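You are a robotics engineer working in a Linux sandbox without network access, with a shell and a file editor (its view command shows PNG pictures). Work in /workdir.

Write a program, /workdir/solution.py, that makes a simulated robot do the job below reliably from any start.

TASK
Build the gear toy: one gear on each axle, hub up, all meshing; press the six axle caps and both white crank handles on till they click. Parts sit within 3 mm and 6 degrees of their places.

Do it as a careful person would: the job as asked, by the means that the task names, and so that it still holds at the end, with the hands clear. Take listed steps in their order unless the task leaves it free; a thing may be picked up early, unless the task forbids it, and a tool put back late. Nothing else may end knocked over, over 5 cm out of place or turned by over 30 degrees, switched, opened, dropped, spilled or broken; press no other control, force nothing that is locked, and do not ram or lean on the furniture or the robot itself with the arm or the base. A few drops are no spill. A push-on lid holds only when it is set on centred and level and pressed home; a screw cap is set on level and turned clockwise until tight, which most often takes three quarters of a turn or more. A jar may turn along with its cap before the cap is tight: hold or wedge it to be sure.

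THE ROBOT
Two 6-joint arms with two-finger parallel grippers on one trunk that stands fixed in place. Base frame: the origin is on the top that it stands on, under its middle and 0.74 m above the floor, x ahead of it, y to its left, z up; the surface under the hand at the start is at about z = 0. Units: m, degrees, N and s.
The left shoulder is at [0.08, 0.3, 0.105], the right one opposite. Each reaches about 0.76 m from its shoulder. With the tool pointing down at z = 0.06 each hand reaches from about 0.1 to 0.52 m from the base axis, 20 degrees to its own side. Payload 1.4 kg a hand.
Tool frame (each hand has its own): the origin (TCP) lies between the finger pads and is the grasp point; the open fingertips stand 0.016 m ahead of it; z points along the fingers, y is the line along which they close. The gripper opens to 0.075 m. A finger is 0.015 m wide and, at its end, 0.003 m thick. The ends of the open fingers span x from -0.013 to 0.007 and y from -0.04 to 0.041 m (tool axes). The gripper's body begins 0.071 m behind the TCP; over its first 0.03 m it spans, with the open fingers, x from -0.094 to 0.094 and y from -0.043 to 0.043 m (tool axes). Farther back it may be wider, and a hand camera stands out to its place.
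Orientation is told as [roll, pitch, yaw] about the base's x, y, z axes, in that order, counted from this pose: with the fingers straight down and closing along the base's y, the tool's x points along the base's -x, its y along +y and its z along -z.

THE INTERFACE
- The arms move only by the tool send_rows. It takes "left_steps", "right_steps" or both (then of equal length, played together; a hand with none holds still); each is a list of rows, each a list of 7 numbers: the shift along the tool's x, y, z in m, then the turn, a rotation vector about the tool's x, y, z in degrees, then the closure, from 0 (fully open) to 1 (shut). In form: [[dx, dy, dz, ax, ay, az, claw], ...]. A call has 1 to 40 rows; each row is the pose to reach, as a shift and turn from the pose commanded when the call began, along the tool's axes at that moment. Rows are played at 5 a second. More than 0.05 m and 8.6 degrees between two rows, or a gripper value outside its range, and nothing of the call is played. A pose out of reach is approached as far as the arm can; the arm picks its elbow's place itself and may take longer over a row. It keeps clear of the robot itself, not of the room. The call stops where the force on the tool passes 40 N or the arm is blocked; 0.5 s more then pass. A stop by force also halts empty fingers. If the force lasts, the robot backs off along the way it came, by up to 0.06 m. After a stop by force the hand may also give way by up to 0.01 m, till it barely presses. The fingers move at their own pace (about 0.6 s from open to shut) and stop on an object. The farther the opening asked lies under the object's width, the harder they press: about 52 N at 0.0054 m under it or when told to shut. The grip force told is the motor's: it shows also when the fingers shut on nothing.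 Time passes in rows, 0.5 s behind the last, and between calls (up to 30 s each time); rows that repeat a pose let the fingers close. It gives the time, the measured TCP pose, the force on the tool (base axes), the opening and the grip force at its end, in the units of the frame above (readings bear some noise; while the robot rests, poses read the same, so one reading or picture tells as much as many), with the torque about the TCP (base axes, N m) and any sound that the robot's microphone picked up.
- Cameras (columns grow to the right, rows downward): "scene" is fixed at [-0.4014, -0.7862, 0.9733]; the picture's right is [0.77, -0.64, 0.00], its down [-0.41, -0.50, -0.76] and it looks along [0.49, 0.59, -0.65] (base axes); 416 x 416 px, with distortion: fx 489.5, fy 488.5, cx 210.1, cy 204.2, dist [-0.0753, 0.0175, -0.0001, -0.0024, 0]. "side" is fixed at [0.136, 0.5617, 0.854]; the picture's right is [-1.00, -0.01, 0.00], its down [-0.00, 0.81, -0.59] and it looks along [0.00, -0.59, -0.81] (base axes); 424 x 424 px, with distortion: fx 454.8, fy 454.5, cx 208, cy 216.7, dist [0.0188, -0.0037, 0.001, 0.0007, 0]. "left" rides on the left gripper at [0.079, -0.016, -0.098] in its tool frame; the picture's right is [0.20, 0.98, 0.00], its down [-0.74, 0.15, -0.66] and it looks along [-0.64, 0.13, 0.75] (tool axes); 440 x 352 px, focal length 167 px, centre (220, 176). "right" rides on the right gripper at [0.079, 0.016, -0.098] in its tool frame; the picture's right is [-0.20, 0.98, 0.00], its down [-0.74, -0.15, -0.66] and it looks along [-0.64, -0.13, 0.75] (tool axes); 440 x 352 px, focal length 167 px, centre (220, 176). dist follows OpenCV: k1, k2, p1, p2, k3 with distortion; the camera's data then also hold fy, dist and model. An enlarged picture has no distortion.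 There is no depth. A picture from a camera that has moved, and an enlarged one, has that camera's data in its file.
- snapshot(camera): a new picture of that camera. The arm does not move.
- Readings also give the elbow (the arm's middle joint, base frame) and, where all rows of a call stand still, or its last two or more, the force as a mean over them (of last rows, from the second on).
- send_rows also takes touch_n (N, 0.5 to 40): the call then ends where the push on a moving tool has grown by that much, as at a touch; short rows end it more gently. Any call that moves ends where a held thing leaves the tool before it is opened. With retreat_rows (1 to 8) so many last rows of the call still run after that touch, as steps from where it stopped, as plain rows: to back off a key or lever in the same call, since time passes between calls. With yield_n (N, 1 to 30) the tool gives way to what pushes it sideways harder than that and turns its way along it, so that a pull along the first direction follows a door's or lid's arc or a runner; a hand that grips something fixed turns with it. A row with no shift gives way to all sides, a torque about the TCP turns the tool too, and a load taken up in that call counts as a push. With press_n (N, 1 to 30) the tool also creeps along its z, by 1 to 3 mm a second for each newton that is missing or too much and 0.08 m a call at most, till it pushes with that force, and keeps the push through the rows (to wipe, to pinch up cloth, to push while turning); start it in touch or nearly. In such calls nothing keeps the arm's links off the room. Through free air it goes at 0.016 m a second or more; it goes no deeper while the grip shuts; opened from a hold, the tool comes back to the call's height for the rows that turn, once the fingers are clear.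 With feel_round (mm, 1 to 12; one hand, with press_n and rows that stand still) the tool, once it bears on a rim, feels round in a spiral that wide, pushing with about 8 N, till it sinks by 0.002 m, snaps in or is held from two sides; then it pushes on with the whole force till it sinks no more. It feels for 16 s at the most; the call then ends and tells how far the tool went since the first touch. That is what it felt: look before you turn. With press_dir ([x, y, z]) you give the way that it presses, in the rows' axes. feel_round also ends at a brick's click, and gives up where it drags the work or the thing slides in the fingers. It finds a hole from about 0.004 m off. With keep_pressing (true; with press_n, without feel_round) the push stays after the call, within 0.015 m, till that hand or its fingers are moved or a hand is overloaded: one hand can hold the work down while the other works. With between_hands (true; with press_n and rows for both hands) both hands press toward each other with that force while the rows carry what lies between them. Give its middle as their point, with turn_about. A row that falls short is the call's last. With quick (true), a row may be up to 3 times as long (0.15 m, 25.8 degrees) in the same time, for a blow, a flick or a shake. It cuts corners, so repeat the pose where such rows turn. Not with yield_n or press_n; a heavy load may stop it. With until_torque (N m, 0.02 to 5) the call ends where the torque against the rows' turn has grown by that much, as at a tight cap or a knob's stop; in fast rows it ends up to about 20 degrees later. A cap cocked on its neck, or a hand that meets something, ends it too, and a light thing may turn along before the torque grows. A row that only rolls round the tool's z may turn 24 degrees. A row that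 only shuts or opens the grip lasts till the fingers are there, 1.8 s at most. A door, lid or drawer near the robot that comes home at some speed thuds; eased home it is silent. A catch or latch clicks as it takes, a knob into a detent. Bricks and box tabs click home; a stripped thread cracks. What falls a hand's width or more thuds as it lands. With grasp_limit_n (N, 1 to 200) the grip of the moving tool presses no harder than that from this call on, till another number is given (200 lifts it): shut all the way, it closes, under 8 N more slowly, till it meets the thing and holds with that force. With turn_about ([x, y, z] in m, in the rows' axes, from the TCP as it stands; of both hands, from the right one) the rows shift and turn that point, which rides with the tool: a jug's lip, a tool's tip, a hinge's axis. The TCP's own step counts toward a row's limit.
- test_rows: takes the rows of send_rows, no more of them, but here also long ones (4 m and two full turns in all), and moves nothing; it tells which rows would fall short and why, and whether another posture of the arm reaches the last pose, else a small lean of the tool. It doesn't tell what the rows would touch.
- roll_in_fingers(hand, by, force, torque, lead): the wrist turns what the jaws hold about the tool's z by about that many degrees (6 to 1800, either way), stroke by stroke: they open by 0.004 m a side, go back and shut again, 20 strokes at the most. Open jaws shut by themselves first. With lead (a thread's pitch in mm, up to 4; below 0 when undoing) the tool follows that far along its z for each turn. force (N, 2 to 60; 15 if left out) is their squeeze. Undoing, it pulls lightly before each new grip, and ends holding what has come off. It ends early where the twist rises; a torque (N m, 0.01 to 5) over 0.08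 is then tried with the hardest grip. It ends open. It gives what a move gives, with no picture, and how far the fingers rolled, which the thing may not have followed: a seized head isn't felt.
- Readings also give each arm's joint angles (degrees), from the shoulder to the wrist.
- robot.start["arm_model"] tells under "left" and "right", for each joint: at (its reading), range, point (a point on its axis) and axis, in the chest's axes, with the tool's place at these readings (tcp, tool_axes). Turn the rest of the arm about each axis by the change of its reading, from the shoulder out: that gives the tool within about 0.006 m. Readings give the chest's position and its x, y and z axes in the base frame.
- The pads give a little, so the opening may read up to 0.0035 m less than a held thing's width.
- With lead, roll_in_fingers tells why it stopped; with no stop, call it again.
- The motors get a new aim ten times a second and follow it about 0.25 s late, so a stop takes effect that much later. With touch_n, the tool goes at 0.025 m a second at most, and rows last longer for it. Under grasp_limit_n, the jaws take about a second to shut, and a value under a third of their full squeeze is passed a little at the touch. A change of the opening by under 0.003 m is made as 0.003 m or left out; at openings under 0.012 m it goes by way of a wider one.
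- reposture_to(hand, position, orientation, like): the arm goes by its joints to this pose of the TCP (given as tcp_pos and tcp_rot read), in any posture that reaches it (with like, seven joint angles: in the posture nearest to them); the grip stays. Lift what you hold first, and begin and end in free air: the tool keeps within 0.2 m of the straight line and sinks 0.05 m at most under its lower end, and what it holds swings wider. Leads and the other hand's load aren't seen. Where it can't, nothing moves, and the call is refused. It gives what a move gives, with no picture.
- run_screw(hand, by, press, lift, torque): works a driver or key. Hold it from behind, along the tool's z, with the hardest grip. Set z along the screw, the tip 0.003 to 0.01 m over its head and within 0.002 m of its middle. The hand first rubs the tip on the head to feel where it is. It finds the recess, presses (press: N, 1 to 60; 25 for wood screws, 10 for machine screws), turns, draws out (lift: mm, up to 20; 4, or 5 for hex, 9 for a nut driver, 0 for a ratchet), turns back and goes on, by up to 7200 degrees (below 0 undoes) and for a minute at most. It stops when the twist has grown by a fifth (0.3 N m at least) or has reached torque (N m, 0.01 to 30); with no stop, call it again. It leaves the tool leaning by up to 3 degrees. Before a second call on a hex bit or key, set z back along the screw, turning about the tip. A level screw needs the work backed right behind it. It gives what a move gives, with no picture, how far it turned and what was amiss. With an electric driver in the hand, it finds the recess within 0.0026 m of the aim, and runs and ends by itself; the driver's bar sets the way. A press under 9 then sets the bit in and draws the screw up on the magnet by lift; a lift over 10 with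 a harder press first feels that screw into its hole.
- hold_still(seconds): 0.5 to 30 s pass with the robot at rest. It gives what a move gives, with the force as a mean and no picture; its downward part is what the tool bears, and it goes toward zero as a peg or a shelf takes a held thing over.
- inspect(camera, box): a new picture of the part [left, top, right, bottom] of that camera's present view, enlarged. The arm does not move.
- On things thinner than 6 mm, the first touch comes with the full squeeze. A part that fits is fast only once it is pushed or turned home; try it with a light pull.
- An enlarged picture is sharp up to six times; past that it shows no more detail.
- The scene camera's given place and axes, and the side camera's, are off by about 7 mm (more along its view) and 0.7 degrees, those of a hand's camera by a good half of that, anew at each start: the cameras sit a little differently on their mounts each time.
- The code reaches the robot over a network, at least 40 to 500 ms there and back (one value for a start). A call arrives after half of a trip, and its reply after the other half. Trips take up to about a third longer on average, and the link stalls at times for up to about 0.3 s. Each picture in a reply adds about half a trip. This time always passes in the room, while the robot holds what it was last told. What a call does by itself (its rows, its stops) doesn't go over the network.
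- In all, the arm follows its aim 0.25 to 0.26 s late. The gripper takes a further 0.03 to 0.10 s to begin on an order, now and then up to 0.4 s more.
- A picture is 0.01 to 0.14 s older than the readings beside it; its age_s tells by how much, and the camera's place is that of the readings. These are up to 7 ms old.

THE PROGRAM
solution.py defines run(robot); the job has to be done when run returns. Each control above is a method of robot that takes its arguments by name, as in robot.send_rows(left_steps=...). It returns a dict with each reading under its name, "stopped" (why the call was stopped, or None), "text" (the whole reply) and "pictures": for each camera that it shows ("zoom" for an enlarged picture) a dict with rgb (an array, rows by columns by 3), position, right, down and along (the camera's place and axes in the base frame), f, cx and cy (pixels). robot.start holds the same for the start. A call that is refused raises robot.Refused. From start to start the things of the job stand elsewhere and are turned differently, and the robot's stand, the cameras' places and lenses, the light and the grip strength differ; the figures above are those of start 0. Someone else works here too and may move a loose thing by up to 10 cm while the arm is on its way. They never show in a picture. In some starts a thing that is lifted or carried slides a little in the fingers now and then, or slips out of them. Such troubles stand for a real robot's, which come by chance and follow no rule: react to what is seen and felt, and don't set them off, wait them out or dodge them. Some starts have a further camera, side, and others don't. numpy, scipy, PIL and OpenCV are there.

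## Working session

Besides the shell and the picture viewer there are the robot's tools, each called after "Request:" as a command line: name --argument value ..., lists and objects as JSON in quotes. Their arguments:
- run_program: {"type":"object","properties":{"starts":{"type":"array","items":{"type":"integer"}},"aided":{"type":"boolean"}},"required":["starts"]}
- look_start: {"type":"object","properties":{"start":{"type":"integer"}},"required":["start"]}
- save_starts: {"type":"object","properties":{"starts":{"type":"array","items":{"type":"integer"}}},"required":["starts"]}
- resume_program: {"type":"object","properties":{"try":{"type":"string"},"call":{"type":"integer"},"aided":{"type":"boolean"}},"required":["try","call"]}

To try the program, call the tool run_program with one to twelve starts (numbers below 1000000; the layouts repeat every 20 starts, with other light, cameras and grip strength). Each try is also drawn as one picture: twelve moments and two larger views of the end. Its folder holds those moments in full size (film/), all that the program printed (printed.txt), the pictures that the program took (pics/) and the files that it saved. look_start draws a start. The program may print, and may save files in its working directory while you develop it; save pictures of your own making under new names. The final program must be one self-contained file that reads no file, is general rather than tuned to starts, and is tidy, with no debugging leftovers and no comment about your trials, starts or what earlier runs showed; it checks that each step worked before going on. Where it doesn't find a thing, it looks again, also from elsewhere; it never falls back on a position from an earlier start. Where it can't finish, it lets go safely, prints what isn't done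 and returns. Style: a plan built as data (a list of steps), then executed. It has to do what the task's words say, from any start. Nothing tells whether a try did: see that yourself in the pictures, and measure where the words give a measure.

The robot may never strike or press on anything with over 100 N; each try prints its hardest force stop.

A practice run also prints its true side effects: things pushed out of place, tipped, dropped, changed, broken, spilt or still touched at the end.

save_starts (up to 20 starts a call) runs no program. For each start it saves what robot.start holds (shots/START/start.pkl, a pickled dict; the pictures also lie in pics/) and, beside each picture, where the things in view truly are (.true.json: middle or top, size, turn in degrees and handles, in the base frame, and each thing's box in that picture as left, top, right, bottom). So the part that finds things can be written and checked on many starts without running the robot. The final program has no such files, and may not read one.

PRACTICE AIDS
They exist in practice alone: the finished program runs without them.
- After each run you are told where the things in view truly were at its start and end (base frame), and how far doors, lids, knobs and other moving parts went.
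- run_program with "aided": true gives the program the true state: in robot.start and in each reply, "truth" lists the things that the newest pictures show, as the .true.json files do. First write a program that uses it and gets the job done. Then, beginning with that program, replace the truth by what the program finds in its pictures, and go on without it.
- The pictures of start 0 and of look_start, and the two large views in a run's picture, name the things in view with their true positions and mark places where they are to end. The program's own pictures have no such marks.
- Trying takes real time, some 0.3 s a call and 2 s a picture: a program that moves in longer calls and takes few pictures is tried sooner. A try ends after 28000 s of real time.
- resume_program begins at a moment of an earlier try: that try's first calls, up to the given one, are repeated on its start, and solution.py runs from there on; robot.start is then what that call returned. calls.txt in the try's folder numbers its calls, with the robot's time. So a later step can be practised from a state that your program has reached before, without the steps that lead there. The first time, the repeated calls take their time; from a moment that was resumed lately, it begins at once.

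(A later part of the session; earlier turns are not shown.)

```bash
cd /workdir; cat src/a_math.py src/b_kin.py src/c_shapes.py src/e_kit.py
```

```text
"""Builds the gear toy: six gears on their axles, then the axle caps, then the crank handles."""
import copy
import functools
import itertools
from dataclasses import dataclass, field

import cv2
import numpy as np
from scipy.optimize import least_squares
from scipy.spatial import ConvexHull

MM = 1e-3
DEG = np.pi / 180
X, Y, Z = np.eye(3)
HANDS = ("left", "right")
TOOL_DOWN = np.diag([-1.0, 1.0, -1.0])


# ---------------------------------------------------------------- rigid motions

def unit(v):
    v = np.asarray(v, float)
    return v / np.maximum(np.linalg.norm(v, axis=-1, keepdims=True), 1e-12)


def rot(vector):
    return cv2.Rodrigues(np.asarray(vector, float).reshape(3, 1))[0]


def rot_vector(R):
    return cv2.Rodrigues(np.ascontiguousarray(R))[0].ravel()


def rot_between(a, b):
    """The smallest rotation that takes the unit vector a to the unit vector b."""
    axis = np.cross(a, b)
    if np.linalg.norm(axis) < 1e-9:
        return np.eye(3) if a @ b > 0 else rot(np.pi * unit(np.cross(a, X if abs(a[0]) < 0.9 else Y)))
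    return rot(unit(axis) * angle_between(a, b))


def angle_between(a, b):
    return np.arctan2(np.linalg.norm(np.cross(a, b)), np.dot(a, b))


def axis_turns(angles):
    """Poses that are turned about z."""
    return np.array([pose(rot(Z * angle)) for angle in angles])


def pose(R=None, p=(0, 0, 0)):
    T = np.eye(4)
    T[:3, :3] = np.eye(3) if R is None else R
    T[:3, 3] = p
    return T


def inverse(T):
    return pose(T[:3, :3].T, -T[:3, :3].T @ T[:3, 3])


def apply(T, points):
    return np.asarray(points) @ T[:3, :3].T + T[:3, 3]


def shifted(T, shift):
    T = np.array(T)
    T[..., :3, 3] += shift
    return T


def turned(T, R, about):
    """T, turned by R about a point."""
    return pose(R @ T[:3, :3], about + R @ (T[:3, 3] - about))


def nudged(T, step):
    """T, shifted by step[:3] and turned about its own origin by step[3:]."""
    return pose(rot(step[3:]) @ T[:3, :3], T[:3, 3] + step[:3])


def difference(A, B):
    """The step for which nudged(B, step) is A."""
    return np.r_[A[:3, 3] - B[:3, 3], rot_vector(A[:3, :3] @ B[:3, :3].T)]


def wrapped(angle, period=2 * np.pi):
    return (angle + period / 2) % period - period / 2


def heading(v):
    return np.arctan2(v[1], v[0])


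def level(angle):
    return np.stack([np.cos(angle), np.sin(angle), np.zeros_like(angle)], -1)


# ---------------------------------------------------------------- arm kinematics

class Linkage:
    """One arm's geometry. All joint angles are zero with the upper arm upright and the tool down."""

    MOVING = (0, 1, 3, 4, 5, 6)
    ZERO = np.array([0, 0, 90, 90, 90, 0]) * DEG
    AXES = np.array([Z, Y, Y, Y, X, Z])
    STRETCHED = -58 * DEG

    def __init__(self, model, chest):
        def listed(key):
            return np.array([model[key][i] for i in self.MOVING], float)

        points, axes = listed("point") + chest, unit(listed("axis"))
        tcp = np.array(model["tcp"]) + chest
        for i, angle in enumerate(self.ZERO - listed("at") * DEG):
            R = rot(axes[i] * angle)
            points[i + 1:] = points[i] + (points[i + 1:] - points[i]) @ R.T
            axes[i + 1:] = axes[i + 1:] @ R.T
            tcp = points[i] + R @ (tcp - points[i])
        signs = np.sign((axes * self.AXES).sum(1))
        self.limits = np.sort((listed("range") * DEG - self.ZERO[:, None]) * signs[:, None], axis=1)
        self.limits[2, 0] = self.STRETCHED
        wrist = np.array([points[5, 0], points[0, 1], points[4, 2]])
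        points[4] = points[5] = wrist
        self.foot = points[0]
        self.links = np.diff(np.vstack([points, tcp]), axis=0) * [1, 0, 1]

    def frames(self, q):
        """The joints' places and axes, and the tool's pose."""
        R, p, places, axes = np.eye(3), self.foot, [], []
        for angle, axis, link in zip(q, self.AXES, self.links):
            places.append(p)
            axes.append(R @ axis)
            R = R @ rot(axis * angle)
            p = p + R @ link
        return np.array(places), np.array(axes), pose(R @ TOOL_DOWN, p)

    def forward(self, q):
        return self.frames(q)[2]

    def jacobian(self, q, point=None):
        places, axes, T = self.frames(q)
        point = T[:3, 3] if point is None else point
        return np.hstack([np.cross(axes, point - places), axes]).T

    def solve(self, T):
        """The joint angles for tool poses, whatever their limits; the arm is stretched toward what lies too far."""
        R = T[..., :3, :3] @ TOOL_DOWN
        x, y, z = np.moveaxis(T[..., :3, 3] - R @ self.links[5] - self.foot, -1, 0)
        swing = np.arctan2(y, x)
        c, s = np.cos(swing)[..., None], np.sin(swing)[..., None]
        ahead, aside = c * R[..., 0, :] + s * R[..., 1, :], c * R[..., 1, :] - s * R[..., 0, :]
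        pitch = np.arctan2(ahead[..., 2], R[..., 2, 2])
        lean, roll = -np.arcsin(np.clip(aside[..., 2], -1, 1)), np.arctan2(aside[..., 0], aside[..., 1])
        riser, upper, fore, neck = self.links[:4, 2] + 1j * self.links[:4, 0]
        target = z + 1j * np.hypot(x, y) - riser - np.exp(1j * pitch) * neck
        bend = np.arccos(np.clip((abs(target) ** 2 - abs(upper) ** 2 - abs(fore) ** 2) / abs(2 * upper * fore), -1, 1))
        elbow = bend - np.angle(fore / upper)
        shoulder = np.angle(target / (upper + fore * np.exp(1j * elbow)))
        return np.stack([swing, shoulder, elbow, pitch - shoulder - elbow, lean, roll], -1)

    def margin(self, q):
        """How far the joints are from their nearest limit."""
        return np.minimum(q - self.limits[:, 0], self.limits[:, 1] - q).min(-1)


# ---------------------------------------------------------------- shapes of the parts

class Shape:
    """The edges that a camera can see of a thing, and the upright cylinders that make it opaque.

    A profile lists (offset, height, crease) in mm from below to above; crease is the weight of
    an edge that shows by shading alone.
    """

    def __init__(self):
        self.rims = np.zeros((0, 15))
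        self.flanks = np.zeros((0, 8))
        self.wires = np.zeros((0, 7))
        self.solids = np.zeros((0, 5))

    def sweep(self, spine, normals, steps, profile, at=(0, 0)):
        """Adds the rims of a profile that is drawn along a level outline."""
        profile = np.array(profile, float)
        along = unit(np.diff(profile[:, :2], axis=0))
        outward = np.c_[normals, np.zeros(len(normals))]
        faces = [outward * rise - Z * run for run, rise in along]
        for k in range(1, len(profile) - 1):
            offset, height, crease = profile[k]
            points = (np.c_[spine + at, np.full(len(spine), height)] + outward * offset) * MM
            convex = along[k - 1, 0] * along[k, 1] - along[k - 1, 1] * along[k, 0] > -1e-6
            extra = np.c_[steps * MM, np.full(len(spine), crease), np.full(len(spine), convex)]
            self.rims = np.vstack([self.rims, np.c_[points, np.cross(Z, outward), faces[k - 1], faces[k], extra]])
        return self

    def lathe(self, profile, at=(0, 0), count=40):
        """Adds a body of revolution."""
        ring = level(np.arange(count) * 2 * np.pi / count)[:, :2]
        for k in range(1, len(profile) - 1):
            steps = np.full(count, 2 * np.pi * profile[k][0] / count)
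            self.sweep(0 * ring, ring, steps, profile[k - 1:k + 2], at)
        for (r0, z0, _), (r1, z1, _) in zip(profile, profile[1:]):
            if z1 > z0:
                length = np.hypot(r1 - r0, z1 - z0)
                pieces = int(round(abs(z1 - z0) + 0.3)) or 1
                for share, side in itertools.product((np.arange(pieces) + 0.5) / pieces, (-1, 1)):
                    sizes = np.array([*at, r0 + share * (r1 - r0), z0 + share * (z1 - z0), length / pieces]) * MM
                    self.flanks = np.vstack([self.flanks, [*sizes, (z1 - z0) / length, (r0 - r1) / length, side]])
                self.solid(min(r0, r1), z0, z1, at)
        return self

    def wire(self, start, end, count):
        """Adds a straight edge that shows from every side."""
        start, run = np.array(start) * MM, np.subtract(end, start) * MM
        for share in (np.arange(count) + 0.5) / count:
            self.wires = np.vstack([self.wires, [*(start + share * run), *unit(run), np.linalg.norm(run) / count]])
        return self

    def solid(self, radius, bottom, top, at=(0, 0)):
        self.solids = np.vstack([self.solids, np.array([*at, radius, bottom, top]) * MM])
        return self

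    def add(self, other, at):
        """Adds another shape, shifted to a point."""
        x, y, z = at
        self.rims = np.vstack([self.rims, other.rims + np.r_[at, np.zeros(12)]])
        self.flanks = np.vstack([self.flanks, other.flanks + [x, y, 0, z, 0, 0, 0, 0]])
        self.solids = np.vstack([self.solids, other.solids + [x, y, 0, z, z]])
        return self

    def contours(self, eye):
        """Points, tangents, lengths and weights of the edges; the weight is 0 where one faces away."""
        points, tangents, below, above = np.split(self.rims[:, :12], 4, axis=1)
        steps, crease, convex = self.rims[:, 12:].T
        sees_below, sees_above = ((eye - points) * below).sum(1) > 0, ((eye - points) * above).sum(1) > 0
        weights = np.where(sees_below & sees_above, crease, (sees_below ^ sees_above) * convex)
        cx, cy, radius, height, lengths, rise, inward, side = self.flanks.T
        dx, dy = eye[0] - cx, eye[1] - cy
        cosine = (radius - inward * (eye[2] - height) / rise) / np.maximum(np.hypot(dx, dy), 1e-9)
        outward = level(np.arctan2(dy, dx) + side * np.arccos(np.clip(cosine, -1, 1)))
        return (np.vstack([points, np.c_[cx, cy, height] + outward * radius[:, None], self.wires[:, :3]]),
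                np.vstack([tangents, Z * rise[:, None] - outward * inward[:, None], self.wires[:, 3:6]]),
                np.r_[steps, lengths, self.wires[:, 6]],
                np.r_[weights, np.abs(cosine) < 0.98, np.ones(len(self.wires))])

    def hides(self, points, eye, grow):
        """Which points (in this shape's frame) lie behind its solids, made larger by grow."""
        cx, cy, radius, bottom, top = (column[None] for column in self.solids.T)
        ray = eye - points
        dx, dy, dz = (ray[:, [i]] for i in range(3))
        px, py, pz = points[:, [0]] - cx, points[:, [1]] - cy, points[:, [2]]
        a, b = np.maximum(dx * dx + dy * dy, 1e-12), px * dx + py * dy
        room = b * b - a * (px * px + py * py - (radius + grow) ** 2)
        half = np.sqrt(np.maximum(room, 0))
        dz = np.where(np.abs(dz) < 1e-9, 1e-9, dz)
        low, high = (bottom + 0.05 * MM - pz) / dz, (top + min(grow, 0) / 4 - pz) / dz
        enter = np.maximum(np.maximum((-b - half) / a, np.minimum(low, high)), 1e-3)
        leave = np.minimum(np.minimum((-b + half) / a, np.maximum(low, high)), 1)
        return ((room > 0) & (enter < leave)).any(1)


class Hulls:
    """Convex bodies that hide what lies behind them."""

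    def __init__(self, bodies):
        self.faces = [ConvexHull(corners).equations for corners in bodies]

    def hides(self, points, eye, grow):
        hidden = np.zeros(len(points), bool)
        for faces in self.faces:
            start, end = points @ faces[:, :3].T + faces[:, 3] - grow, faces[:, :3] @ eye + faces[:, 3] - grow
            crossing = start / np.where(np.abs(start - end) < 1e-9, 1e-9, start - end)
            enter, leave = np.where(start > end, crossing, 0).max(1), np.where(start <= end, crossing, 1).min(1)
            hidden |= np.maximum(enter, 0) < np.minimum(leave, 1)
        return hidden


def closed_outline(corners, step):
    """Evenly spaced points, outward normals and lengths along a counter-clockwise polygon."""
    points, normals, lengths = [], [], []
    for a, b in zip(corners, np.roll(corners, -1, axis=0)):
        pieces = max(1, int(round(np.linalg.norm(b - a) / step)))
        for k in range(pieces):
            points.append(a + (b - a) * (k + 0.5) / pieces)
            normals.append(unit([b[1] - a[1], a[0] - b[0]]))
            lengths.append(np.linalg.norm(b - a) / pieces)
    return np.array(points), np.array(normals), np.array(lengths)


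def rounded_rectangle(length, width, radius):
    corners = []
    for k, signs in enumerate([(1, 1), (-1, 1), (-1, -1), (1, -1)]):
        arc = level((k + np.linspace(0, 1, 9)) * np.pi / 2)[:, :2] * radius
        corners += list(np.array(signs) * [length / 2 - radius, width / 2 - radius] + arc)
    return np.array(corners)


# ---------------------------------------------------------------- the kit and the gripper (sizes in mm)

def slab_shape(size, profile, step):
    return Shape().sweep(*closed_outline(rounded_rectangle(*size), step), profile)


MAT_SIZE = (312, 766, 0.5)
MAT_TOP = 9 * MM
MAT_SHAPE = slab_shape(MAT_SIZE, [(-1, -9, 0), (0, -9, 0.7), (0, 0, 0.7), (-1, 0, 0)], 4)

# The toy's base has its origin in the middle of the board's top.
BOARD_SIZE = (324, 136, 26)
BOARD_LEVEL = 30 * MM
BASE_SHAPE = slab_shape(BOARD_SIZE, [(-9, -20, 0), (-3.9, -19.6, 0), (0, -15.7, 0), (0, -3.9, 0), (-1.2, -1.2, 0),
                                     (-3.9, 0, 0), (-9, 0, 0)], 3)
AXLES = np.array([(117.42, -15.79, 0), (73.67, 5.49, 0), (26.39, -17.62, 0),
                  (-26.10, 3.60, 0), (-63.19, -12.92, 0), (-109.65, 11.77, 0)]) * MM
WASHER_TOP, AXLE_RADIUS, AXLE_TOP = 1.1, 3.93, 35.9
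AXLE_SHAPE = Shape().lathe([(0, 0, 0), (7.9, 0, 1), (7.9, WASHER_TOP, 0), (AXLE_RADIUS, WASHER_TOP, 0), (AXLE_RADIUS, 26.9, 0),
                            (2.97, 29.3, 0), (2.97, 34.25, 0), (1.9, AXLE_TOP, 0.5), (0, AXLE_TOP, 0)], count=24)
BRASS = Colour(40, 12, 0.56)

DISC_TOP, HUB_RADIUS, HUB_TOP = 11.5, 9.5, 25.75
HUB_PROFILE = [(HUB_RADIUS + 1, DISC_TOP, 0), (HUB_RADIUS, DISC_TOP, 0.2), (HUB_RADIUS, HUB_TOP - 0.35, 0),
               (HUB_RADIUS - 0.35, HUB_TOP, 0.7), (4.27, HUB_TOP, 1), (4.27, 20, 0)]
HUB_SHAPE = Shape().lathe(HUB_PROFILE)
PIN_AT, PIN_RADIUS, PIN_TOP = (21.75, 0), 2.67, 21.7
PIN_PROFILE = [(3.7, DISC_TOP, 0), (PIN_RADIUS, DISC_TOP, 1), (PIN_RADIUS, 19.8, 0), (1.86, PIN_TOP, 0.7), (0, PIN_TOP, 0)]
PIN_SHAPE = Shape().lathe(PIN_PROFILE, PIN_AT, 16)
CAP_SEAT, HANDLE_SEAT = 28.1, 12.0


@dataclass(eq=False)
class Kind:
    """A kind of part. Its origin is the middle of its underside, where its hole begins; z is its axis."""
    name: str
    colour: Colour
    shape: Shape
    bodies: list  # cylinders (x, y, radius, bottom, top) that enclose it
    width: float  # between the fingers
    grip: tuple  # the best height for the pads, the lowest for the fingertips, and how far these pass the axis
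    travel: float  # from the top of its axle or pin down to its seat
    teeth: int = 0
    crank: bool = False

    def __post_init__(self):
        self.bodies, self.grip = np.array(self.bodies, float) * MM, np.array(self.grip) * MM
        self.width, self.travel = self.width * MM, self.travel * MM
        self.radius, self.height = self.bodies[:, 2].max(), self.bodies[:, 4].max()
        self.size = np.hypot(2 * self.radius, self.height)
        ring = level(np.arange(24) * np.pi / 12)
        self.outline = np.vstack([ring * r + [x, y, z] for x, y, r, *ends in self.bodies for z in ends])

    def middle(self, T):
        return apply(T, Z * self.height / 2)


def gear_kind(name, teeth, colour, crank=False):
    pitch = 2 * teeth
    root, tip = pitch - 5.1, pitch + 3.25
    flank = [(root, 2.25), (pitch - 1.2, 2.42), (pitch + 1.1, 2.1), (tip, 0.83)]
    tooth = np.array([(r, -w, 0) for r, w in flank] + [(r, w, 0) for r, w in flank[::-1]])
    turns = [rot(Z * 2 * np.pi * k / teeth) for k in range(teeth)]
    corners = np.vstack([tooth @ R.T for R in turns])[:, :2]
    shape = Shape().sweep(*closed_outline(corners, 2.4), [(-1, 0, 0), (0, 0, 0), (0, DISC_TOP, 0.6), (-1, DISC_TOP, 0)])
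    shape.solid(root, 0, DISC_TOP).lathe([(4.27, 6, 0), (4.27, 0, 1), (5, 0, 0)]).lathe(HUB_PROFILE)
    for R, (inward, width) in itertools.product(turns, [(3.7, 2.1), (1.1, 2.1), (-1.3, 1.5)]):
        shape.solid(width, 0, DISC_TOP, R[:2, 0] * (pitch - inward))
    bodies = [(0, 0, tip, 0, DISC_TOP), (0, 0, HUB_RADIUS, DISC_TOP, HUB_TOP)]
    if crank:
        shape.lathe(PIN_PROFILE, PIN_AT, 16)
        bodies.append((*PIN_AT, PIN_RADIUS, DISC_TOP, PIN_TOP))
    return Kind(name, colour, shape, bodies, 2 * HUB_RADIUS, (18, DISC_TOP + 1.5, 5), AXLE_TOP - WASHER_TOP, teeth, crank)


GEARS = [gear_kind("red gear", 18, Colour(3, 11, 0.4), True), gear_kind("green gear", 16, Colour(125, 35, 0.25), True),
         gear_kind("purple gear", 14, Colour(273, 30, 0.22)), gear_kind("blue gear", 12, Colour(217, 25, 0.3)),
         gear_kind("orange gear", 10, Colour(22, 11, 0.55)), gear_kind("yellow gear", 8, Colour(45, 11, 0.55))]
CAP = Kind("axle cap", Colour(36, 18, 0.15, 0.62),
           Shape().lathe([(3.1, 6, 0), (3.1, 0.8, 0.8), (3.9, 0, 0.2), (9.3, 0, 0.3), (9.58, 0.3, 0.6), (9.58, 8.2, 0.5),
                          (8.0, 12.2, 0.5), (4, 14, 0), (0, 14.2, 0)], count=48),
           [(0, 0, 9.6, 0, 8.2), (0, 0, 7.5, 8.2, 13.5)], 19.2, (4.1, 0.3, 5), AXLE_TOP - CAP_SEAT)
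HANDLE = Kind("crank handle", Colour(0, 180, -1, 0.24),
              Shape().lathe([(2.8, 6, 0), (2.8, 0.8, 0.8), (3.85, 0, 0.4), (5.8, 0, 0.7), (6.2, 0.44, 0), (6.29, 10, 0.3),
                             (7.22, 39.45, 0), (4.02, 43.8, 0.5), (0, 43.8, 0)], count=32),
              [(0, 0, 6.3, 0, 16), (0, 0, 7.0, 16, 43)], 14.0, (30, 20, 2.5), PIN_TOP - HANDLE_SEAT)


def gear_train():
    """The order of the gears along the axles in which each pair's pitch circles best match their spacing."""
    spacings = np.linalg.norm(np.diff(AXLES, axis=0), axis=1) / MM
    return min(itertools.permutations(GEARS),
               key=lambda train: sum(abs(2 * (a.teeth + b.teeth) - s) for a, b, s in zip(train, train[1:], spacings)))


TRAIN = gear_train()

# One finger in the tool's axes, y counted outward from its pad: rings of corners from the tip to the root.
FINGER_RINGS = np.array([[(5.22, 0, 14.23), (5.22, 2.83, 14.23), (-7.1, 2.83, 13.96), (-7.1, 0, 13.96)],
                         [(5.58, 0, -13.13), (5.58, 7.55, -13.13), (-26.8, 7.55, -13.13), (-26.8, 0, -13.13)],
                         [(5.75, 0, -50.37), (5.75, 23.04, -50.37), (-54, 23.04, -50.37), (-54, 0, -50.37)],
                         [(6, 0, -72), (6, 23.5, -72), (-70, 23.5, -72), (-70, 0, -72)]])
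FINGERTIP = np.array([-1, 0, 14.2]) * MM
FINGERTIP_HALF_WIDTH = 6.2 * MM
GRIPPER_BODY = np.array(list(itertools.product((-94, 12), (-52, 52), (-62, -150)))) * MM
OPEN = 75 * MM


def finger_rings(gap):
    """Both fingers' rings at this opening, in m."""
    return np.array([(FINGER_RINGS * MM + Y * gap / 2) * [1, side, 1] for side in (-1, 1)])


def finger_pieces(gap):
    return [rings[k:k + 2].reshape(-1, 3) for rings in finger_rings(gap) for k in range(3)]


def fingers_shape(gap, eye):
    """The fingers' edges that stand out against the background from this eye."""
    shape = Shape()
    for tip, middle, root, _ in finger_rings(gap) / MM:
        shape.wire(tip[0], tip[1], 3).wire(tip[1], middle[1], 16).wire(middle[1], root[1], 16)
        if (tip[0, 1] - eye[1] / MM) * np.sign(tip[1, 1]) > 8:
            shape.wire(tip[0], tip[3], 8).wire(tip[3], (middle[3] + root[3]) / 2, 24)
    return shape


def gripper_points(gap):
    """Points all over the gripper and its camera, in the tool's axes."""
    points = []
    for rings, (k, rows) in itertools.product(finger_rings(gap), enumerate((9, 6, 2))):
        for a, b, c, d in np.linspace(rings[k], rings[k + 1], rows, endpoint=False):
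            points += [np.linspace(a, d, 5 + k), np.linspace(b, c, 5 + k)]
    plate = itertools.product(np.linspace(-94, 6, 8), np.linspace(-50, 50, 8), (-71, -90))
    camera = itertools.product((65, 79, 93), (-30, -15, 0, 15, 30), (-84, -112))
    motor = [30 * ring + [-44, 0, z] for ring in level(np.arange(8) * np.pi / 4) for z in (-120, -155, -190)]
    stalk = np.linspace((0, 0, -110), (65, 0, -110), 5)
    return np.vstack(points + [np.array([*plate, *camera, *motor, *stalk]) * MM])
```

```bash
cd /workdir; cat src/d_vision.py src/g_find.py; cat dev/load.py dev/harness.py dev/vis.py
```

```text
# ---------------------------------------------------------------- fitting shapes to pictures

OPPONENT_COLOURS = np.array([[1 / 3, 1 / 3, 1 / 3], [0.7, -0.7, 0.0], [0.4, 0.4, -0.8]], np.float32)
DIRECTIONS = 8


@dataclass
class Colour:
    hue: float
    tolerance: float
    palest: float
    richest: float = 2.0

    def share_in(self, hsv):
        hue, saturation, value = np.moveaxis(hsv, -1, 0)
        inside = np.minimum(saturation - self.palest, self.richest - saturation)
        return (np.abs(wrapped(hue - self.hue, 360)) <= self.tolerance) * np.clip(inside / 0.08 + 0.5, 0, 1) * (value > 0.06)


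class View:
    """A picture, and the place of its camera."""

    def __init__(self, picture, camera):
        self.rgb = np.asarray(picture["rgb"])
        self.f = float(picture["f"])
        self.centre = np.array([picture["cx"], picture["cy"]], float) - 0.5
        self.camera = camera
        self.size = np.array(self.rgb.shape[1::-1])
        self.covered = np.zeros(self.rgb.shape[:2], np.uint8)
        self.tones = cv2.GaussianBlur(self.rgb.astype(np.float32) @ OPPONENT_COLOURS.T, (0, 0), 0.7)
        self.grain = 1.5 * float(np.median(np.linalg.norm(self.tones[::3, 2:] - self.tones[::3, :-2], axis=2))) / 2

    @property
    def eye(self):
        return self.camera[:3, 3]

    def project(self, points):
        local = apply(inverse(self.camera), points)
        depth = np.maximum(local[..., 2], 1e-3)
        return self.centre + self.f * local[..., :2] / depth[..., None], depth

    def rays(self, pixels):
        flat = (np.asarray(pixels, float) - self.centre) / self.f
        return unit(np.concatenate([flat, np.ones_like(flat[..., :1])], -1) @ self.camera[:3, :3].T)

    def on_plane(self, pixels, height):
        rays = self.rays(pixels)
        return self.eye + rays * ((height - self.eye[2]) / np.minimum(rays[..., 2], -1e-3))[..., None]

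    def cover(self, hulls):
        """Marks the picture as hidden behind these convex bodies."""
        mask = np.zeros_like(self.covered)
        for corners in hulls:
            pixels = np.round(np.clip(self.project(corners)[0], -9000, 9000)).astype(np.int32)
            cv2.fillConvexPoly(mask, cv2.convexHull(pixels), 1)
        self.covered |= cv2.dilate(mask, np.ones((7, 7), np.uint8))

    def uncovered(self):
        view = copy.copy(self)
        view.covered = np.zeros_like(self.covered)
        return view

    def shows(self, pixels, margin=2):
        inside = ((pixels >= margin) & (pixels <= self.size - 1 - margin)).all(-1)
        column, row = np.moveaxis(np.clip(np.round(pixels), 0, self.size - 1).astype(int), -1, 0)
        return inside & (self.covered[row, column] == 0)

    def sample(self, pixels):
        grid = pixels.reshape(-1, pixels.shape[-2], 2).astype(np.float32)
        values = cv2.remap(self.tones, grid, None, cv2.INTER_LINEAR, borderMode=cv2.BORDER_REPLICATE)
        return values.reshape(*pixels.shape[:-1], 3)

    def shows_colour(self, points, colour):
        """The share of these points at which the picture has the colour."""
        pixels = self.project(points)[0]
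        column, row = np.round(pixels[self.shows(pixels)]).astype(int).T
        if not len(row):
            return 0.0
        rgb = cv2.blur(self.rgb, (3, 3))[None, row, column].astype(np.float32) / 255
        return colour.share_in(cv2.cvtColor(rgb, cv2.COLOR_RGB2HSV)).mean()

    def edges_across(self, pixels, normals, reach, keep=3):
        """The clearest edges on the line through each pixel: their offsets, and their clearness from 0 to 1."""
        stride = max(1.0, reach / 12)
        offsets = np.arange(-np.ceil(reach / stride) - 2, np.ceil(reach / stride) + 3) * stride
        line = pixels[:, None] + normals[:, None] * offsets[:, None]
        aside = 1.3 * normals[:, None, ::-1] * [1, -1]
        left, right = self.sample(line - aside), self.sample(line + aside)
        tones = (left + right + self.sample(line)) / 3
        change = np.linalg.norm(tones[:, 2:] - tones[:, :-2], axis=2) / 2
        lengthwise = np.linalg.norm(left - right, axis=2)[:, 2:-2] / 2.6 * stride
        before, peak, after = change[:, :-2], change[:, 1:-1], change[:, 2:]
        floor = 1.3 * self.grain + 0.012 * tones[:, 2:-2, 0] + lengthwise
        clear = peak ** 2 / (peak ** 2 + floor ** 2) * ((peak > before) & (peak >= after))
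        fine = 0.5 * (before - after) / np.minimum(before - 2 * peak + after, -1e-6)
        best = np.argsort(-clear * peak, axis=1)[:, :keep]
        found = np.take_along_axis(offsets[2:-2] + np.clip(fine, -0.5, 0.5) * stride, best, 1)
        peak = np.take_along_axis(peak, best, 1)
        return found, np.take_along_axis(clear, best, 1) * (peak / np.maximum(peak[:, :1], 1e-6)).clip(0, 1) ** 0.5


def edge_clearness(tones, grain):
    """For each of a few directions, how clearly an edge runs across it near each pixel, from 0 to 1."""
    dx, dy = cv2.Sobel(tones, -1, 1, 0) / 8, cv2.Sobel(tones, -1, 0, 1) / 8
    maps = []
    for c, s, _ in level(np.arange(DIRECTIONS) * np.pi / DIRECTIONS).astype(np.float32):
        across, lengthwise = np.linalg.norm(c * dx + s * dy, axis=2), np.linalg.norm(c * dy - s * dx, axis=2)
        floor = grain + 0.015 * tones[..., 0] + 1.5 * lengthwise
        clear = across ** 2 / (across ** 2 + floor ** 2 + 1e-6) * (across > 0.75 * cv2.dilate(across, None))
        maps.append(cv2.GaussianBlur(cv2.dilate(clear, None), (0, 0), 0.8))
    return np.float32(maps)


class EdgeMap:
    """A square cut from a view at a given number of m to the pixel, for trying shapes at every place in it."""

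    UNKNOWN = np.float32(0.4)

    def __init__(self, view, point, reach, resolution):
        middle, depth = view.project(point)
        scale = min(depth / view.f / resolution, 1.5)
        half = int(reach * view.f / depth * scale) + 2
        warp, size = np.c_[np.eye(2) * scale, half - middle * scale], (2 * half + 1, 2 * half + 1)
        rgb = cv2.GaussianBlur(view.rgb, (0, 0), max(0.45 / scale - 0.3, 0.01))
        cx, cy = warp @ [*view.centre, 1] + 0.5
        rgb = cv2.warpAffine(rgb, warp, size, borderMode=cv2.BORDER_REPLICATE)
        self.view = View(dict(rgb=rgb, f=view.f * scale, cx=cx, cy=cy), view.camera)
        self.view.covered = cv2.warpAffine(view.covered, warp, size, flags=cv2.INTER_NEAREST, borderValue=1)
        self.maps = np.where(self.view.covered, self.UNKNOWN, edge_clearness(self.view.tones, view.grain * min(scale, 1)))

    def best_shift(self, shape, T, error, others=()):
        """How well the shape matches at its best place within the error, and the shift there in pixels."""
        seen = trace(shape, T, self.view, others)
        reach = int(error * self.view.f / self.view.project(T[:3, 3])[1]) + 1
        padded = np.pad(self.maps, ((0, 0), (reach, reach), (reach, reach)), constant_values=self.UNKNOWN)
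        windows = np.lib.stride_tricks.sliding_window_view(padded, (2 * reach + 1, 2 * reach + 1), (1, 2))
        direction = np.round(np.arctan2(*seen.normals.T[::-1]) * DIRECTIONS / np.pi).astype(int) % DIRECTIONS
        column, row = np.round(seen.pixels).astype(int).T
        scores = np.tensordot(seen.weights.astype(np.float32), windows[direction, row, column] - 0.45, 1)
        return float(scores.max()), np.array(np.unravel_index(scores.argmax(), scores.shape))[::-1] - reach


@dataclass
class Trace:
    """The visible edges of a shape in one view."""
    index: np.ndarray
    points: np.ndarray
    pixels: np.ndarray
    normals: np.ndarray
    weights: np.ndarray


def trace(shape, T, view, others=()):
    eye = apply(inverse(T), view.eye)
    points, tangents, lengths, weights = shape.contours(eye)
    index = np.flatnonzero(weights > 0)
    pixels, depth = view.project(apply(T, points[index]))
    index = index[view.shows(pixels) & (depth > 0.02)]
    index = index[~shape.hides(points[index], eye, -0.2 * MM)]
    for other, place in others:
        into = inverse(place)
        index = index[~other.hides(apply(into @ T, points[index]), apply(into, view.eye), 0.4 * MM)]
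    pixels = view.project(apply(T, points[index]))[0]
    along = view.project(apply(T, points[index] + tangents[index] * lengths[index, None]))[0] - pixels
    spacing = np.linalg.norm(along, axis=1)
    return Trace(index, points[index], pixels, unit(along)[:, ::-1] * [1, -1], weights[index] * np.minimum(spacing / 3, 1))


@dataclass
class Fit:
    """A pose found in pictures. support is the number of edge samples that agree, share their part of all."""
    pose: np.ndarray
    support: float = 0.0
    share: float = 0.0
    information: np.ndarray = field(default_factory=lambda: np.zeros((6, 6)))

    @property
    def position(self):
        return self.pose[:3, 3]

    @property
    def axis(self):
        return self.pose[:3, 2]


def spread(shift, turn, axes=np.eye(3)):
    """The information of a guess that is off by about so many mm and degrees, along and about the axes."""
    weights = 1 / np.r_[np.broadcast_to(shift, 3) * MM, np.broadcast_to(turn, 3) * DEG] ** 2
    both = np.kron(np.eye(2), axes)
    return both * weights @ both.T


def fit(shape, guess, views, doubt, reaches=(12, 6, 3), others=(), anchor=None):
    """Moves a shape until its edges lie on those of the pictures, held by doubt toward the anchor."""
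    T, anchor = guess, guess if anchor is None else anchor
    result = Fit(T)
    for reach in reaches:
        matches = []
        for view in views:
            seen = trace(shape, T, view, others)
            if len(seen.index):
                matches.append((view, seen, *view.edges_across(seen.pixels, seen.normals, reach)))
        if not matches:
            return Fit(T)
        for slack in reach * np.array([0.8, 0.55, 0.4, 0.3]):
            information, pull, support, total = np.zeros((6, 6)), np.zeros(6), 0.0, 0.0
            for view, seen, offsets, clear in matches:
                world = apply(T, seen.points)
                pixels, depth = view.project(world)
                misses = offsets - ((pixels - seen.pixels) * seen.normals).sum(1)[:, None]
                trust = clear * np.exp(-0.5 * (misses / slack) ** 2)
                pick = np.arange(len(world)), trust.argmax(1)
                weights = trust[pick] * seen.weights
                lens = np.c_[view.f * seen.normals, -((pixels - view.centre) * seen.normals).sum(1)]
                gradient = lens @ view.camera[:3, :3].T / depth[:, None]
                J = np.c_[gradient, np.cross(world - T[:3, 3], gradient)]
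                information += J.T @ (J * weights[:, None]) / slack ** 2
                pull += J.T @ (weights * misses[pick]) / slack ** 2
                support, total = support + weights.sum(), total + seen.weights.sum()
            step = np.linalg.solve(information + doubt, pull + doubt @ difference(anchor, T))
            T = nudged(T, step)
            result = Fit(T, support, support / max(total, 1e-9), information)
    return result


def merit(found):
    """Edges that agree count for a fit, edges that the picture lacks against it."""
    return found.support * (1 - 0.4 / max(found.share, 0.01))


def shaken(shape, found, views, doubt, shift, good, others=()):
    """Frees a fit from the wrong edges, by starting it anew from all around, till its share is good."""
    for _ in range(3):
        if not 0.25 < found.share < good:
            break
        guesses = [shifted(found.pose, shift * unit(way)) for way in itertools.product((-1, 0, 1), repeat=3) if np.abs(way).sum() % 2]
        best = max((fit(shape, guess, views, doubt, (7, 5, 3), others) for guess in guesses), key=merit)
        if merit(best) < merit(found) + 1:
            break
        found = best
    return found


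class Plan:
    """A view redrawn as seen from above, as if all it shows lay at one height."""

    STEP = 1.2 * MM

    def __init__(self, view, height, low, high):
        x, y = np.meshgrid(*(np.arange(a, b, self.STEP) for a, b in zip(low, high)), indexing="ij")
        self.points = np.stack([x, y, np.full_like(x, height)], -1)
        pixels, depth = view.project(self.points)
        steepness = (view.eye[2] - height) / np.linalg.norm(view.eye - self.points, axis=2)
        self.shown = view.shows(pixels) & (depth > 0.03) & (steepness > 0.35)
        smooth = cv2.GaussianBlur(view.rgb.astype(np.float32) / 255, (0, 0), 0.8)
        self.rgb = cv2.remap(smooth, pixels.astype(np.float32), None, cv2.INTER_LINEAR, borderMode=cv2.BORDER_REPLICATE)
        self.grain = view.grain
        self.hsv = cv2.cvtColor(self.rgb, cv2.COLOR_RGB2HSV)

    def mean(self, values, inner, outer):
        """The mean over a ring around each point; what is not shown counts half as nought."""
        reach = int(outer / self.STEP) + 1
        radius = np.hypot(*np.mgrid[-reach:reach + 1, -reach:reach + 1]) * self.STEP
        ring = ((radius >= inner) & (radius <= outer)).astype(np.float32)
        total, shown = (cv2.filter2D(np.float32(v), -1, ring / ring.sum()) for v in (values * self.shown, self.shown))
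        return total / (0.5 + 0.5 * shown)

    def roundness(self, radius):
        """How much of a circle around each point runs along edges."""
        maps = edge_clearness(255 * self.rgb @ OPPONENT_COLOURS.T, 0.7 * self.grain) * self.shown
        shifts = np.round(level(np.arange(2 * DIRECTIONS) * np.pi / DIRECTIONS) * radius / self.STEP).astype(int)
        return np.mean([np.roll(maps[k % DIRECTIONS], (dy, dx), (0, 1)) for k, (dx, dy, _) in enumerate(shifts)], axis=0)

    def peaks(self, score, least, apart, count):
        """The places of the highest scores."""
        score, found = score * self.shown, []
        while len(found) < count and score.max() > least:
            found.append(self.points[np.unravel_index(score.argmax(), score.shape)])
            score = score * (np.linalg.norm(self.points - found[-1], axis=2) > apart)
        return found


# ---------------------------------------------------------------- finding things in pictures

BENCH_LOW, BENCH_HIGH = (-0.06, -0.68), (0.76, 0.68)


def bench_plan(view, height):
    """The view from above, cut down to the part of the bench that it shows."""
    border = np.array(list(itertools.product(*(np.linspace(0, side, 5) for side in view.size))))
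    seen = view.on_plane(border, height)[:, :2]
    low, high = np.maximum(seen.min(0), BENCH_LOW), np.minimum(seen.max(0), BENCH_HIGH)
    return Plan(view, height, low, np.maximum(high, low + 0.02))


def base_guesses(marks):
    """Poses of the base that put axles on the most marks. A mark is a point and the axles it may belong to."""
    guesses = []
    for (a, firsts), (b, seconds) in itertools.permutations(marks, 2):
        for i, j in itertools.product(firsts, seconds):
            scale = np.linalg.norm((b - a)[:2]) / max(np.linalg.norm(AXLES[j] - AXLES[i]), 1e-9)
            if i < j and 0.7 < scale < 1.4:
                R = rot(Z * (heading(b - a) - heading(AXLES[j] - AXLES[i])))
                places = a + scale * (AXLES - AXLES[i]) @ R.T
                misses = [np.linalg.norm((places[list(mine)] - p)[:, :2], axis=1).min() for p, mine in marks]
                middle = (a + b) / 2 - R @ (AXLES[i] + AXLES[j]) / 2
                guesses.append((np.exp(-(np.array(misses) / 0.012) ** 2).sum(), pose(R, [*middle[:2], BOARD_LEVEL])))
    distinct = []
    for _, T in sorted(guesses, key=lambda guess: -guess[0]):
        if len(distinct) < 12 and all(np.abs(apply(T, AXLES) - apply(other, AXLES)).max() > 0.02 for other in distinct):
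            distinct.append(T)
    return distinct


def brass_places(view):
    plan = bench_plan(view, BOARD_LEVEL + 6 * MM)
    brass = BRASS.share_in(plan.hsv)
    return plan.peaks(plan.mean(brass, 0, 7 * MM) - plan.mean(brass, 11 * MM, 17 * MM), 0.2, 0.028, 10)


def likely_places(kind, plan):
    """Where the middle of such a part may be."""
    colour = kind.colour.share_in(plan.hsv)
    if kind.teeth:
        score = plan.mean(colour, 0, 0.7 * kind.radius) - plan.mean(colour, 1.25 * kind.radius, 1.6 * kind.radius)
        return plan.peaks(plan.mean(score, 0, 0.4 * kind.radius), 0.4, 1.5 * kind.radius, 3)
    if kind is HANDLE:
        return plan.peaks(plan.mean(colour, 0, 20 * MM) - 1.5 * plan.mean(colour, 32 * MM, 42 * MM), 0.12, 0.025, 5)
    return plan.peaks(plan.roundness(kind.radius - 0.5 * MM) * (plan.mean(colour, 0, 7 * MM) > 0.6), 0.4, 0.014, 8)


def resting_turns(kind):
    """The ways in which such a part may lie."""
    if kind.teeth:
        leanings = [np.eye(3)] + [rot(level(azimuth) * 17 * DEG) for azimuth in np.arange(8) * np.pi / 4]
        return [R @ rot(Z * 2 * np.pi * k / 5 / kind.teeth) for R in leanings for k in range(5)]
    tilts = {0: 1, 75: 24, 89: 24, 104: 24} if kind is HANDLE else {0: 1, 20: 6, 40: 10, 90: 14, 113: 14, 160: 6, 180: 1}
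    return [rot(Z * 2 * np.pi * k / count) @ rot(Y * tilt * DEG) for tilt, count in tilts.items() for k in range(count)]


def reaches_for(view, point, error):
    """Search widths in pixels that narrow down from an error in m."""
    widest = np.clip(error * view.f / np.linalg.norm(point - view.eye), 4, 40)
    return np.geomspace(widest, 3, 2 + int(np.log(widest / 3) / 0.5))


def recognise(kind, view, point, error, others=(), turns=None, tries=4):
    """The best pose for such a part with its middle within the error of the point."""
    resolution, doubt = kind.size / 65, spread((8, 8, 6), 15)
    edges = EdgeMap(view, point, 0.7 * kind.size + error, resolution)
    across = rot_between(Z, unit(view.eye - point))
    trials = []
    for R in resting_turns(kind) if turns is None else turns:
        T = pose(R, point - R[:, 2] * kind.height / 2)
        score, shift = edges.best_shift(kind.shape, T, error, others)
        ray = edges.view.rays(edges.view.project(point)[0] + shift)
        normal = Z if ray[2] < -0.4 else across[:, 2]
        trials.append((score, shifted(T, view.eye + ray * ((point - view.eye) @ normal) / (ray @ normal) - point)))
    reaches = reaches_for(view, point, 3.5 * resolution)
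    fits = [fit(kind.shape, T, [view], doubt, reaches, others) for _, T in sorted(trials, key=lambda t: -t[0])[:tries]]
    best = max(fits, key=merit).pose
    best = with_pin_found(kind, best, view, others) if kind.crank else best
    return fit(kind.shape, best, [view], doubt, (6, 4, 3), others)


def with_pin_found(kind, T, view, others=()):
    """The gear's pose, turned by whole teeth if the picture shows its crank pin elsewhere."""
    def evidence(k):
        place = T @ pose(rot(Z * 2 * np.pi * k / kind.teeth))
        seen = trace(PIN_SHAPE, place, view, [(HUB_SHAPE, place), *others])
        if not len(seen.index):
            return 0.0
        offsets, clear = view.edges_across(seen.pixels, seen.normals, 3)
        brass = view.shows_colour(apply(place, [(*PIN_AT, z) for z in (15, 17, 19, 21)] * np.full(3, MM)), BRASS)
        return ((clear * np.exp(-0.5 * (offsets / 1.5) ** 2)).max(1) - 0.45 + 0.3 * brass) @ seen.weights

    return T @ pose(rot(Z * 2 * np.pi * max(range(kind.teeth), key=evidence) / kind.teeth))


def is_convincing(kind, found, view, least=0.5):
    core = kind.middle(found.pose) + 0.5 * (apply(found.pose, kind.outline) - kind.middle(found.pose))
    return found.share > least and found.support > 12 and view.shows_colour(core, kind.colour) > 0.5


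def find_mat(views):
    """The mat's pose: first where a darker rectangle of its size fits best, then by its edges."""
    total, count = 0, 0
    for view in views:
        plan = Plan(view, MAT_TOP, BENCH_LOW, BENCH_HIGH)
        shade = cv2.GaussianBlur(np.log(plan.hsv[..., 2] + 0.03), (0, 0), 1.5)
        shown = cv2.erode(np.uint8(plan.shown), None, iterations=4)
        total, count = total + np.clip(np.gradient(shade), -0.04, 0.04) * shown, count + shown
    slopes = np.float32(total / np.maximum(count, 1))
    points, normals, _ = closed_outline(rounded_rectangle(*MAT_SIZE), 3)
    trials = []
    for R in (rot(Z * yaw) for yaw in np.arange(-12, 13, 1.5) * DEG):
        cells = np.round(points @ R[:2, :2].T * MM / Plan.STEP).astype(int)
        reach = np.abs(cells).max(0)
        score = 0
        for slope, weights in zip(slopes, (normals @ R[:2, :2].T).T):
            kernel = np.zeros(2 * reach + 1, np.float32)
            kernel[tuple((cells + reach).T)] = weights
            score = score + cv2.filter2D(slope, -1, kernel, borderType=cv2.BORDER_CONSTANT)
        trials.append((score.max(), pose(R, plan.points[np.unravel_index(score.argmax(), score.shape)])))
    return fit(MAT_SHAPE, max(trials, key=lambda trial: trial[0])[1], views, spread((5, 5, 1), (0.2, 0.2, 1)), (8, 5, 3))
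import glob
LEVEL=[1]; LOG=[]
def note(*a,level=1):
    s=' '.join(np.array2string(x,precision=2,suppress_small=True,max_line_width=200) if isinstance(x,np.ndarray) else '%.2f'%x if isinstance(x,(float,np.floating)) else str(x) for x in a)
    LOG.append(s)
    if NOTEFILE: open(NOTEFILE[0],'a').write(NOTEFILE[1]()+' '+s+'\n')
    elif level<=LEVEL[0]: print(s)
NOTEFILE=[]
def keep(*a,**k): pass
for _f in sorted(glob.glob('/workdir/src/*.py')):
    exec(compile(open(_f).read(),_f,'exec'))
import pickle, json, os, sys, time
np.set_printoptions(precision=4,suppress=True,linewidth=170)
def start_of(s): return pickle.load(open(f'/workdir/shots/{s}/start.pkl','rb'))
"""dev harness: notes, checkpoints, kept fits"""
import load
from load import *
import traceback
class Spy:
    def __init__(s,robot): s.r=robot; s.start=robot.start; s.Refused=robot.Refused; s.truth=robot.start.get('truth'); s.n=0; s.t=robot.start['time']
    def __getattr__(s,n):
        def f(**k):
            s.n+=1; r=getattr(s.r,n)(**k)
            if r.get('truth'): s.truth=r['truth']
            s.t=r.get('time',s.t)
            if n not in('test_rows','inspect','snapshot'):
                odd=[l for l in r['text'].split('\n') if not l.startswith(('left_','right_','chest','right joints','left joints','time:','stops so far'))]
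                if odd: note('TEXT',n,odd,[k for k in r if not k.startswith(('left','right','chest','time','text','stopped','truth','pictures'))])
            return r
        return f
KINDS=GEARS+[CAP,HANDLE]
class P(pickle.Pickler):
    def persistent_id(s,o):
        if isinstance(o,Spy): return 'robot'
        if isinstance(o,Kind): return str(KINDS.index(o))
class U(pickle.Unpickler):
    def persistent_load(s,k): return s.robot if k=='robot' else KINDS[int(k)]
def restore(path,robot=None):
    u=U(open(path,'rb')); u.robot=robot; return u.load()
def setup(robot):
    spy=Spy(robot); load.NOTEFILE[:]=['notes.txt',lambda:'%4d %5.0f'%(spy.n,spy.t)]
    os.makedirs('kept',exist_ok=True); os.makedirs('ck',exist_ok=True); cnt=[0]
    def keep(tag,views,shape,T):
        cnt[0]+=1; k=[i for i,x in enumerate(KINDS) if x.shape is shape]
        d=dict(views=[dict(png=cv2.imencode('.png',v.rgb,[cv2.IMWRITE_PNG_COMPRESSION,1])[1],f=v.f,cx=v.centre[0]+.5,cy=v.centre[1]+.5,camera=v.camera,covered=cv2.imencode('.png',v.covered)[1]) for v in views],kind=k[0] if k else None,shape=None if k else shape,T=T,truth=spy.truth,
               arms=[(a.tool,a.gap,a.load and a.load.pose) for a in spy.arms])
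        pickle.dump(d,open('kept/%04d_%s.pkl'%(spy.n,tag),'wb'))
    load.keep=keep
    return spy
def main(*a,**k):
    try: main2(*a,**k)
    except Exception as e:
        open('crash.txt','w').write(traceback.format_exc()); print('CRASH',repr(e)[:200],[f'{os.path.basename(f.filename)}:{f.lineno}' for f in traceback.extract_tb(e.__traceback__)[-4:]])
def main2(robot,plan=PLAN,resume=None):
    spy=setup(robot); t0=time.process_time()
    def checkpoint(name): P(open('ck/%04d_%s.pkl'%(spy.n,name),'wb')).dump(scout)
    if resume:
        scout=restore(resume,spy); spy.n=int(os.path.basename(resume)[:4]); spy.arms=scout.arms
    else:
        scout=Scout(Bench([Arm(spy,h) for h in HANDS])); spy.arms=scout.arms
        scout.calibrate(); checkpoint('calibrated'); scout.survey()
    b=Builder(scout); res=[]
    for i,step in enumerate(plan):
        if step in scout.bench.mounted: continue
        checkpoint('step%d'%PLAN.index(step))
        ok=b.carry_out(step); res.append(int(ok))
        if not ok and step.kind.teeth: break
    checkpoint('end'); scout.park(); print('result',res,'cpu %.0f'%(time.process_time()-t0))
from load import *
from basic import rpy2R
def cam_of(p): 
    R=np.array([p['right'],p['down'],p['along']]).T; u,_,vt=np.linalg.svd(R); return pose(u@vt,p['position'])
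def draw(view,items,scale=2,others=()):
    im=cv2.resize(view.rgb,None,fx=scale,fy=scale,interpolation=cv2.INTER_CUBIC).copy()
    for sh,T in items:
        t=trace(sh,T,view,[o for o in others if o[0] is not sh])
        for p,w in zip(t.pixels,t.weights):
            q=np.round((p+0.5)*scale-0.5).astype(int); im[q[1]:q[1]+2,q[0]:q[0]+2]=(0,255,255)
    return im
def sheet(ims,name,cols=3,labels=None,width=None):
    ims=[i.copy() for i in ims]
    if width: ims=[cv2.resize(i,(width,int(width*i.shape[0]/i.shape[1])),interpolation=cv2.INTER_AREA if width<i.shape[1] else cv2.INTER_CUBIC) for i in ims]
    if labels:
        for i,l in zip(ims,labels): cv2.putText(i,str(l),(4,16),0,0.55,(0,0,0),3); cv2.putText(i,str(l),(4,16),0,0.55,(255,255,0),1)
    h=max(i.shape[0] for i in ims); w=max(i.shape[1] for i in ims); rows=-(-len(ims)//cols)
    W=np.zeros((rows*h,cols*w,3),'u1')
    for k,i in enumerate(ims): W[k//cols*h:k//cols*h+i.shape[0],k%cols*w:k%cols*w+i.shape[1]]=i
    cv2.imwrite('/workdir/view/'+name+'.png',W[...,::-1])
def groups(run,tag):
    """pictures taken at one posture"""
    log=pickle.load(open(f'/workdir/runs/{run}/log.pkl','rb')); out=[]; last=None
    for n,k,r,x in log:
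        if n in('inspect','snapshot') and x['tag']==tag:
            p=list(r['pictures'].values())[0]
            if last!=x['state']['time']: out.append(dict(hand=k['camera'],views=[],state=x['state'],truth=r.get('truth'),start=log[0][2],run=run)); last=x['state']['time']
            out[-1]['views'].append(View(p,cam_of(p)))
    return out
def true_pose(t): return pose(rot(Z*t['yaw']*DEG),t['centre'])
def pics_of(run,lo=0,hi=10**6):
    out=[]
    for f in sorted(glob.glob(f'/workdir/runs/{run}/pics/*.json')):
        if f.endswith('.true.json'): continue
        n=int(os.path.basename(f).split('_')[0])
        if lo<=n<=hi:
            j=json.load(open(f)); j['rgb']=cv2.imread(f[:-5]+'.png')[...,::-1].copy(); out.append((os.path.basename(f)[:-5],j))
    return out
def kept(path):
    d=pickle.load(open(path,'rb')); V=[]
    for v in d['views']:
        w=View(dict(rgb=cv2.imdecode(v['png'],1),f=v['f'],cx=v['cx'],cy=v['cy']),v['camera']); w.covered=cv2.imdecode(v['covered'],0); V.append(w)
    d['views']=V; d['kind']=None if d['kind'] is None else (GEARS+[CAP,HANDLE])[d['kind']]
    if d['kind']: d['shape']=d['kind'].shape
    T=d['truth']; d['truth']=T['things'] if isinstance(T,dict) else T
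    return d
def show_kept(run,lo,hi,tags=('load',),name='a',cols=4,width=400,vi=-1,plain=False):
    ims=[];L=[]
    for f in sorted(glob.glob(f'/workdir/runs/{run}/kept/*.pkl')):
        b=os.path.basename(f)[:-4]
        if lo<=int(b[:4])<=hi and b[5:].startswith(tags):
            d=kept(f); v=d['views'][vi]; ims.append(draw(v,[] if plain else [(d['shape'],d['T'])])); L.append(b)
    if name: sheet(ims,name,cols,L,width=width)
    return ims,L
```

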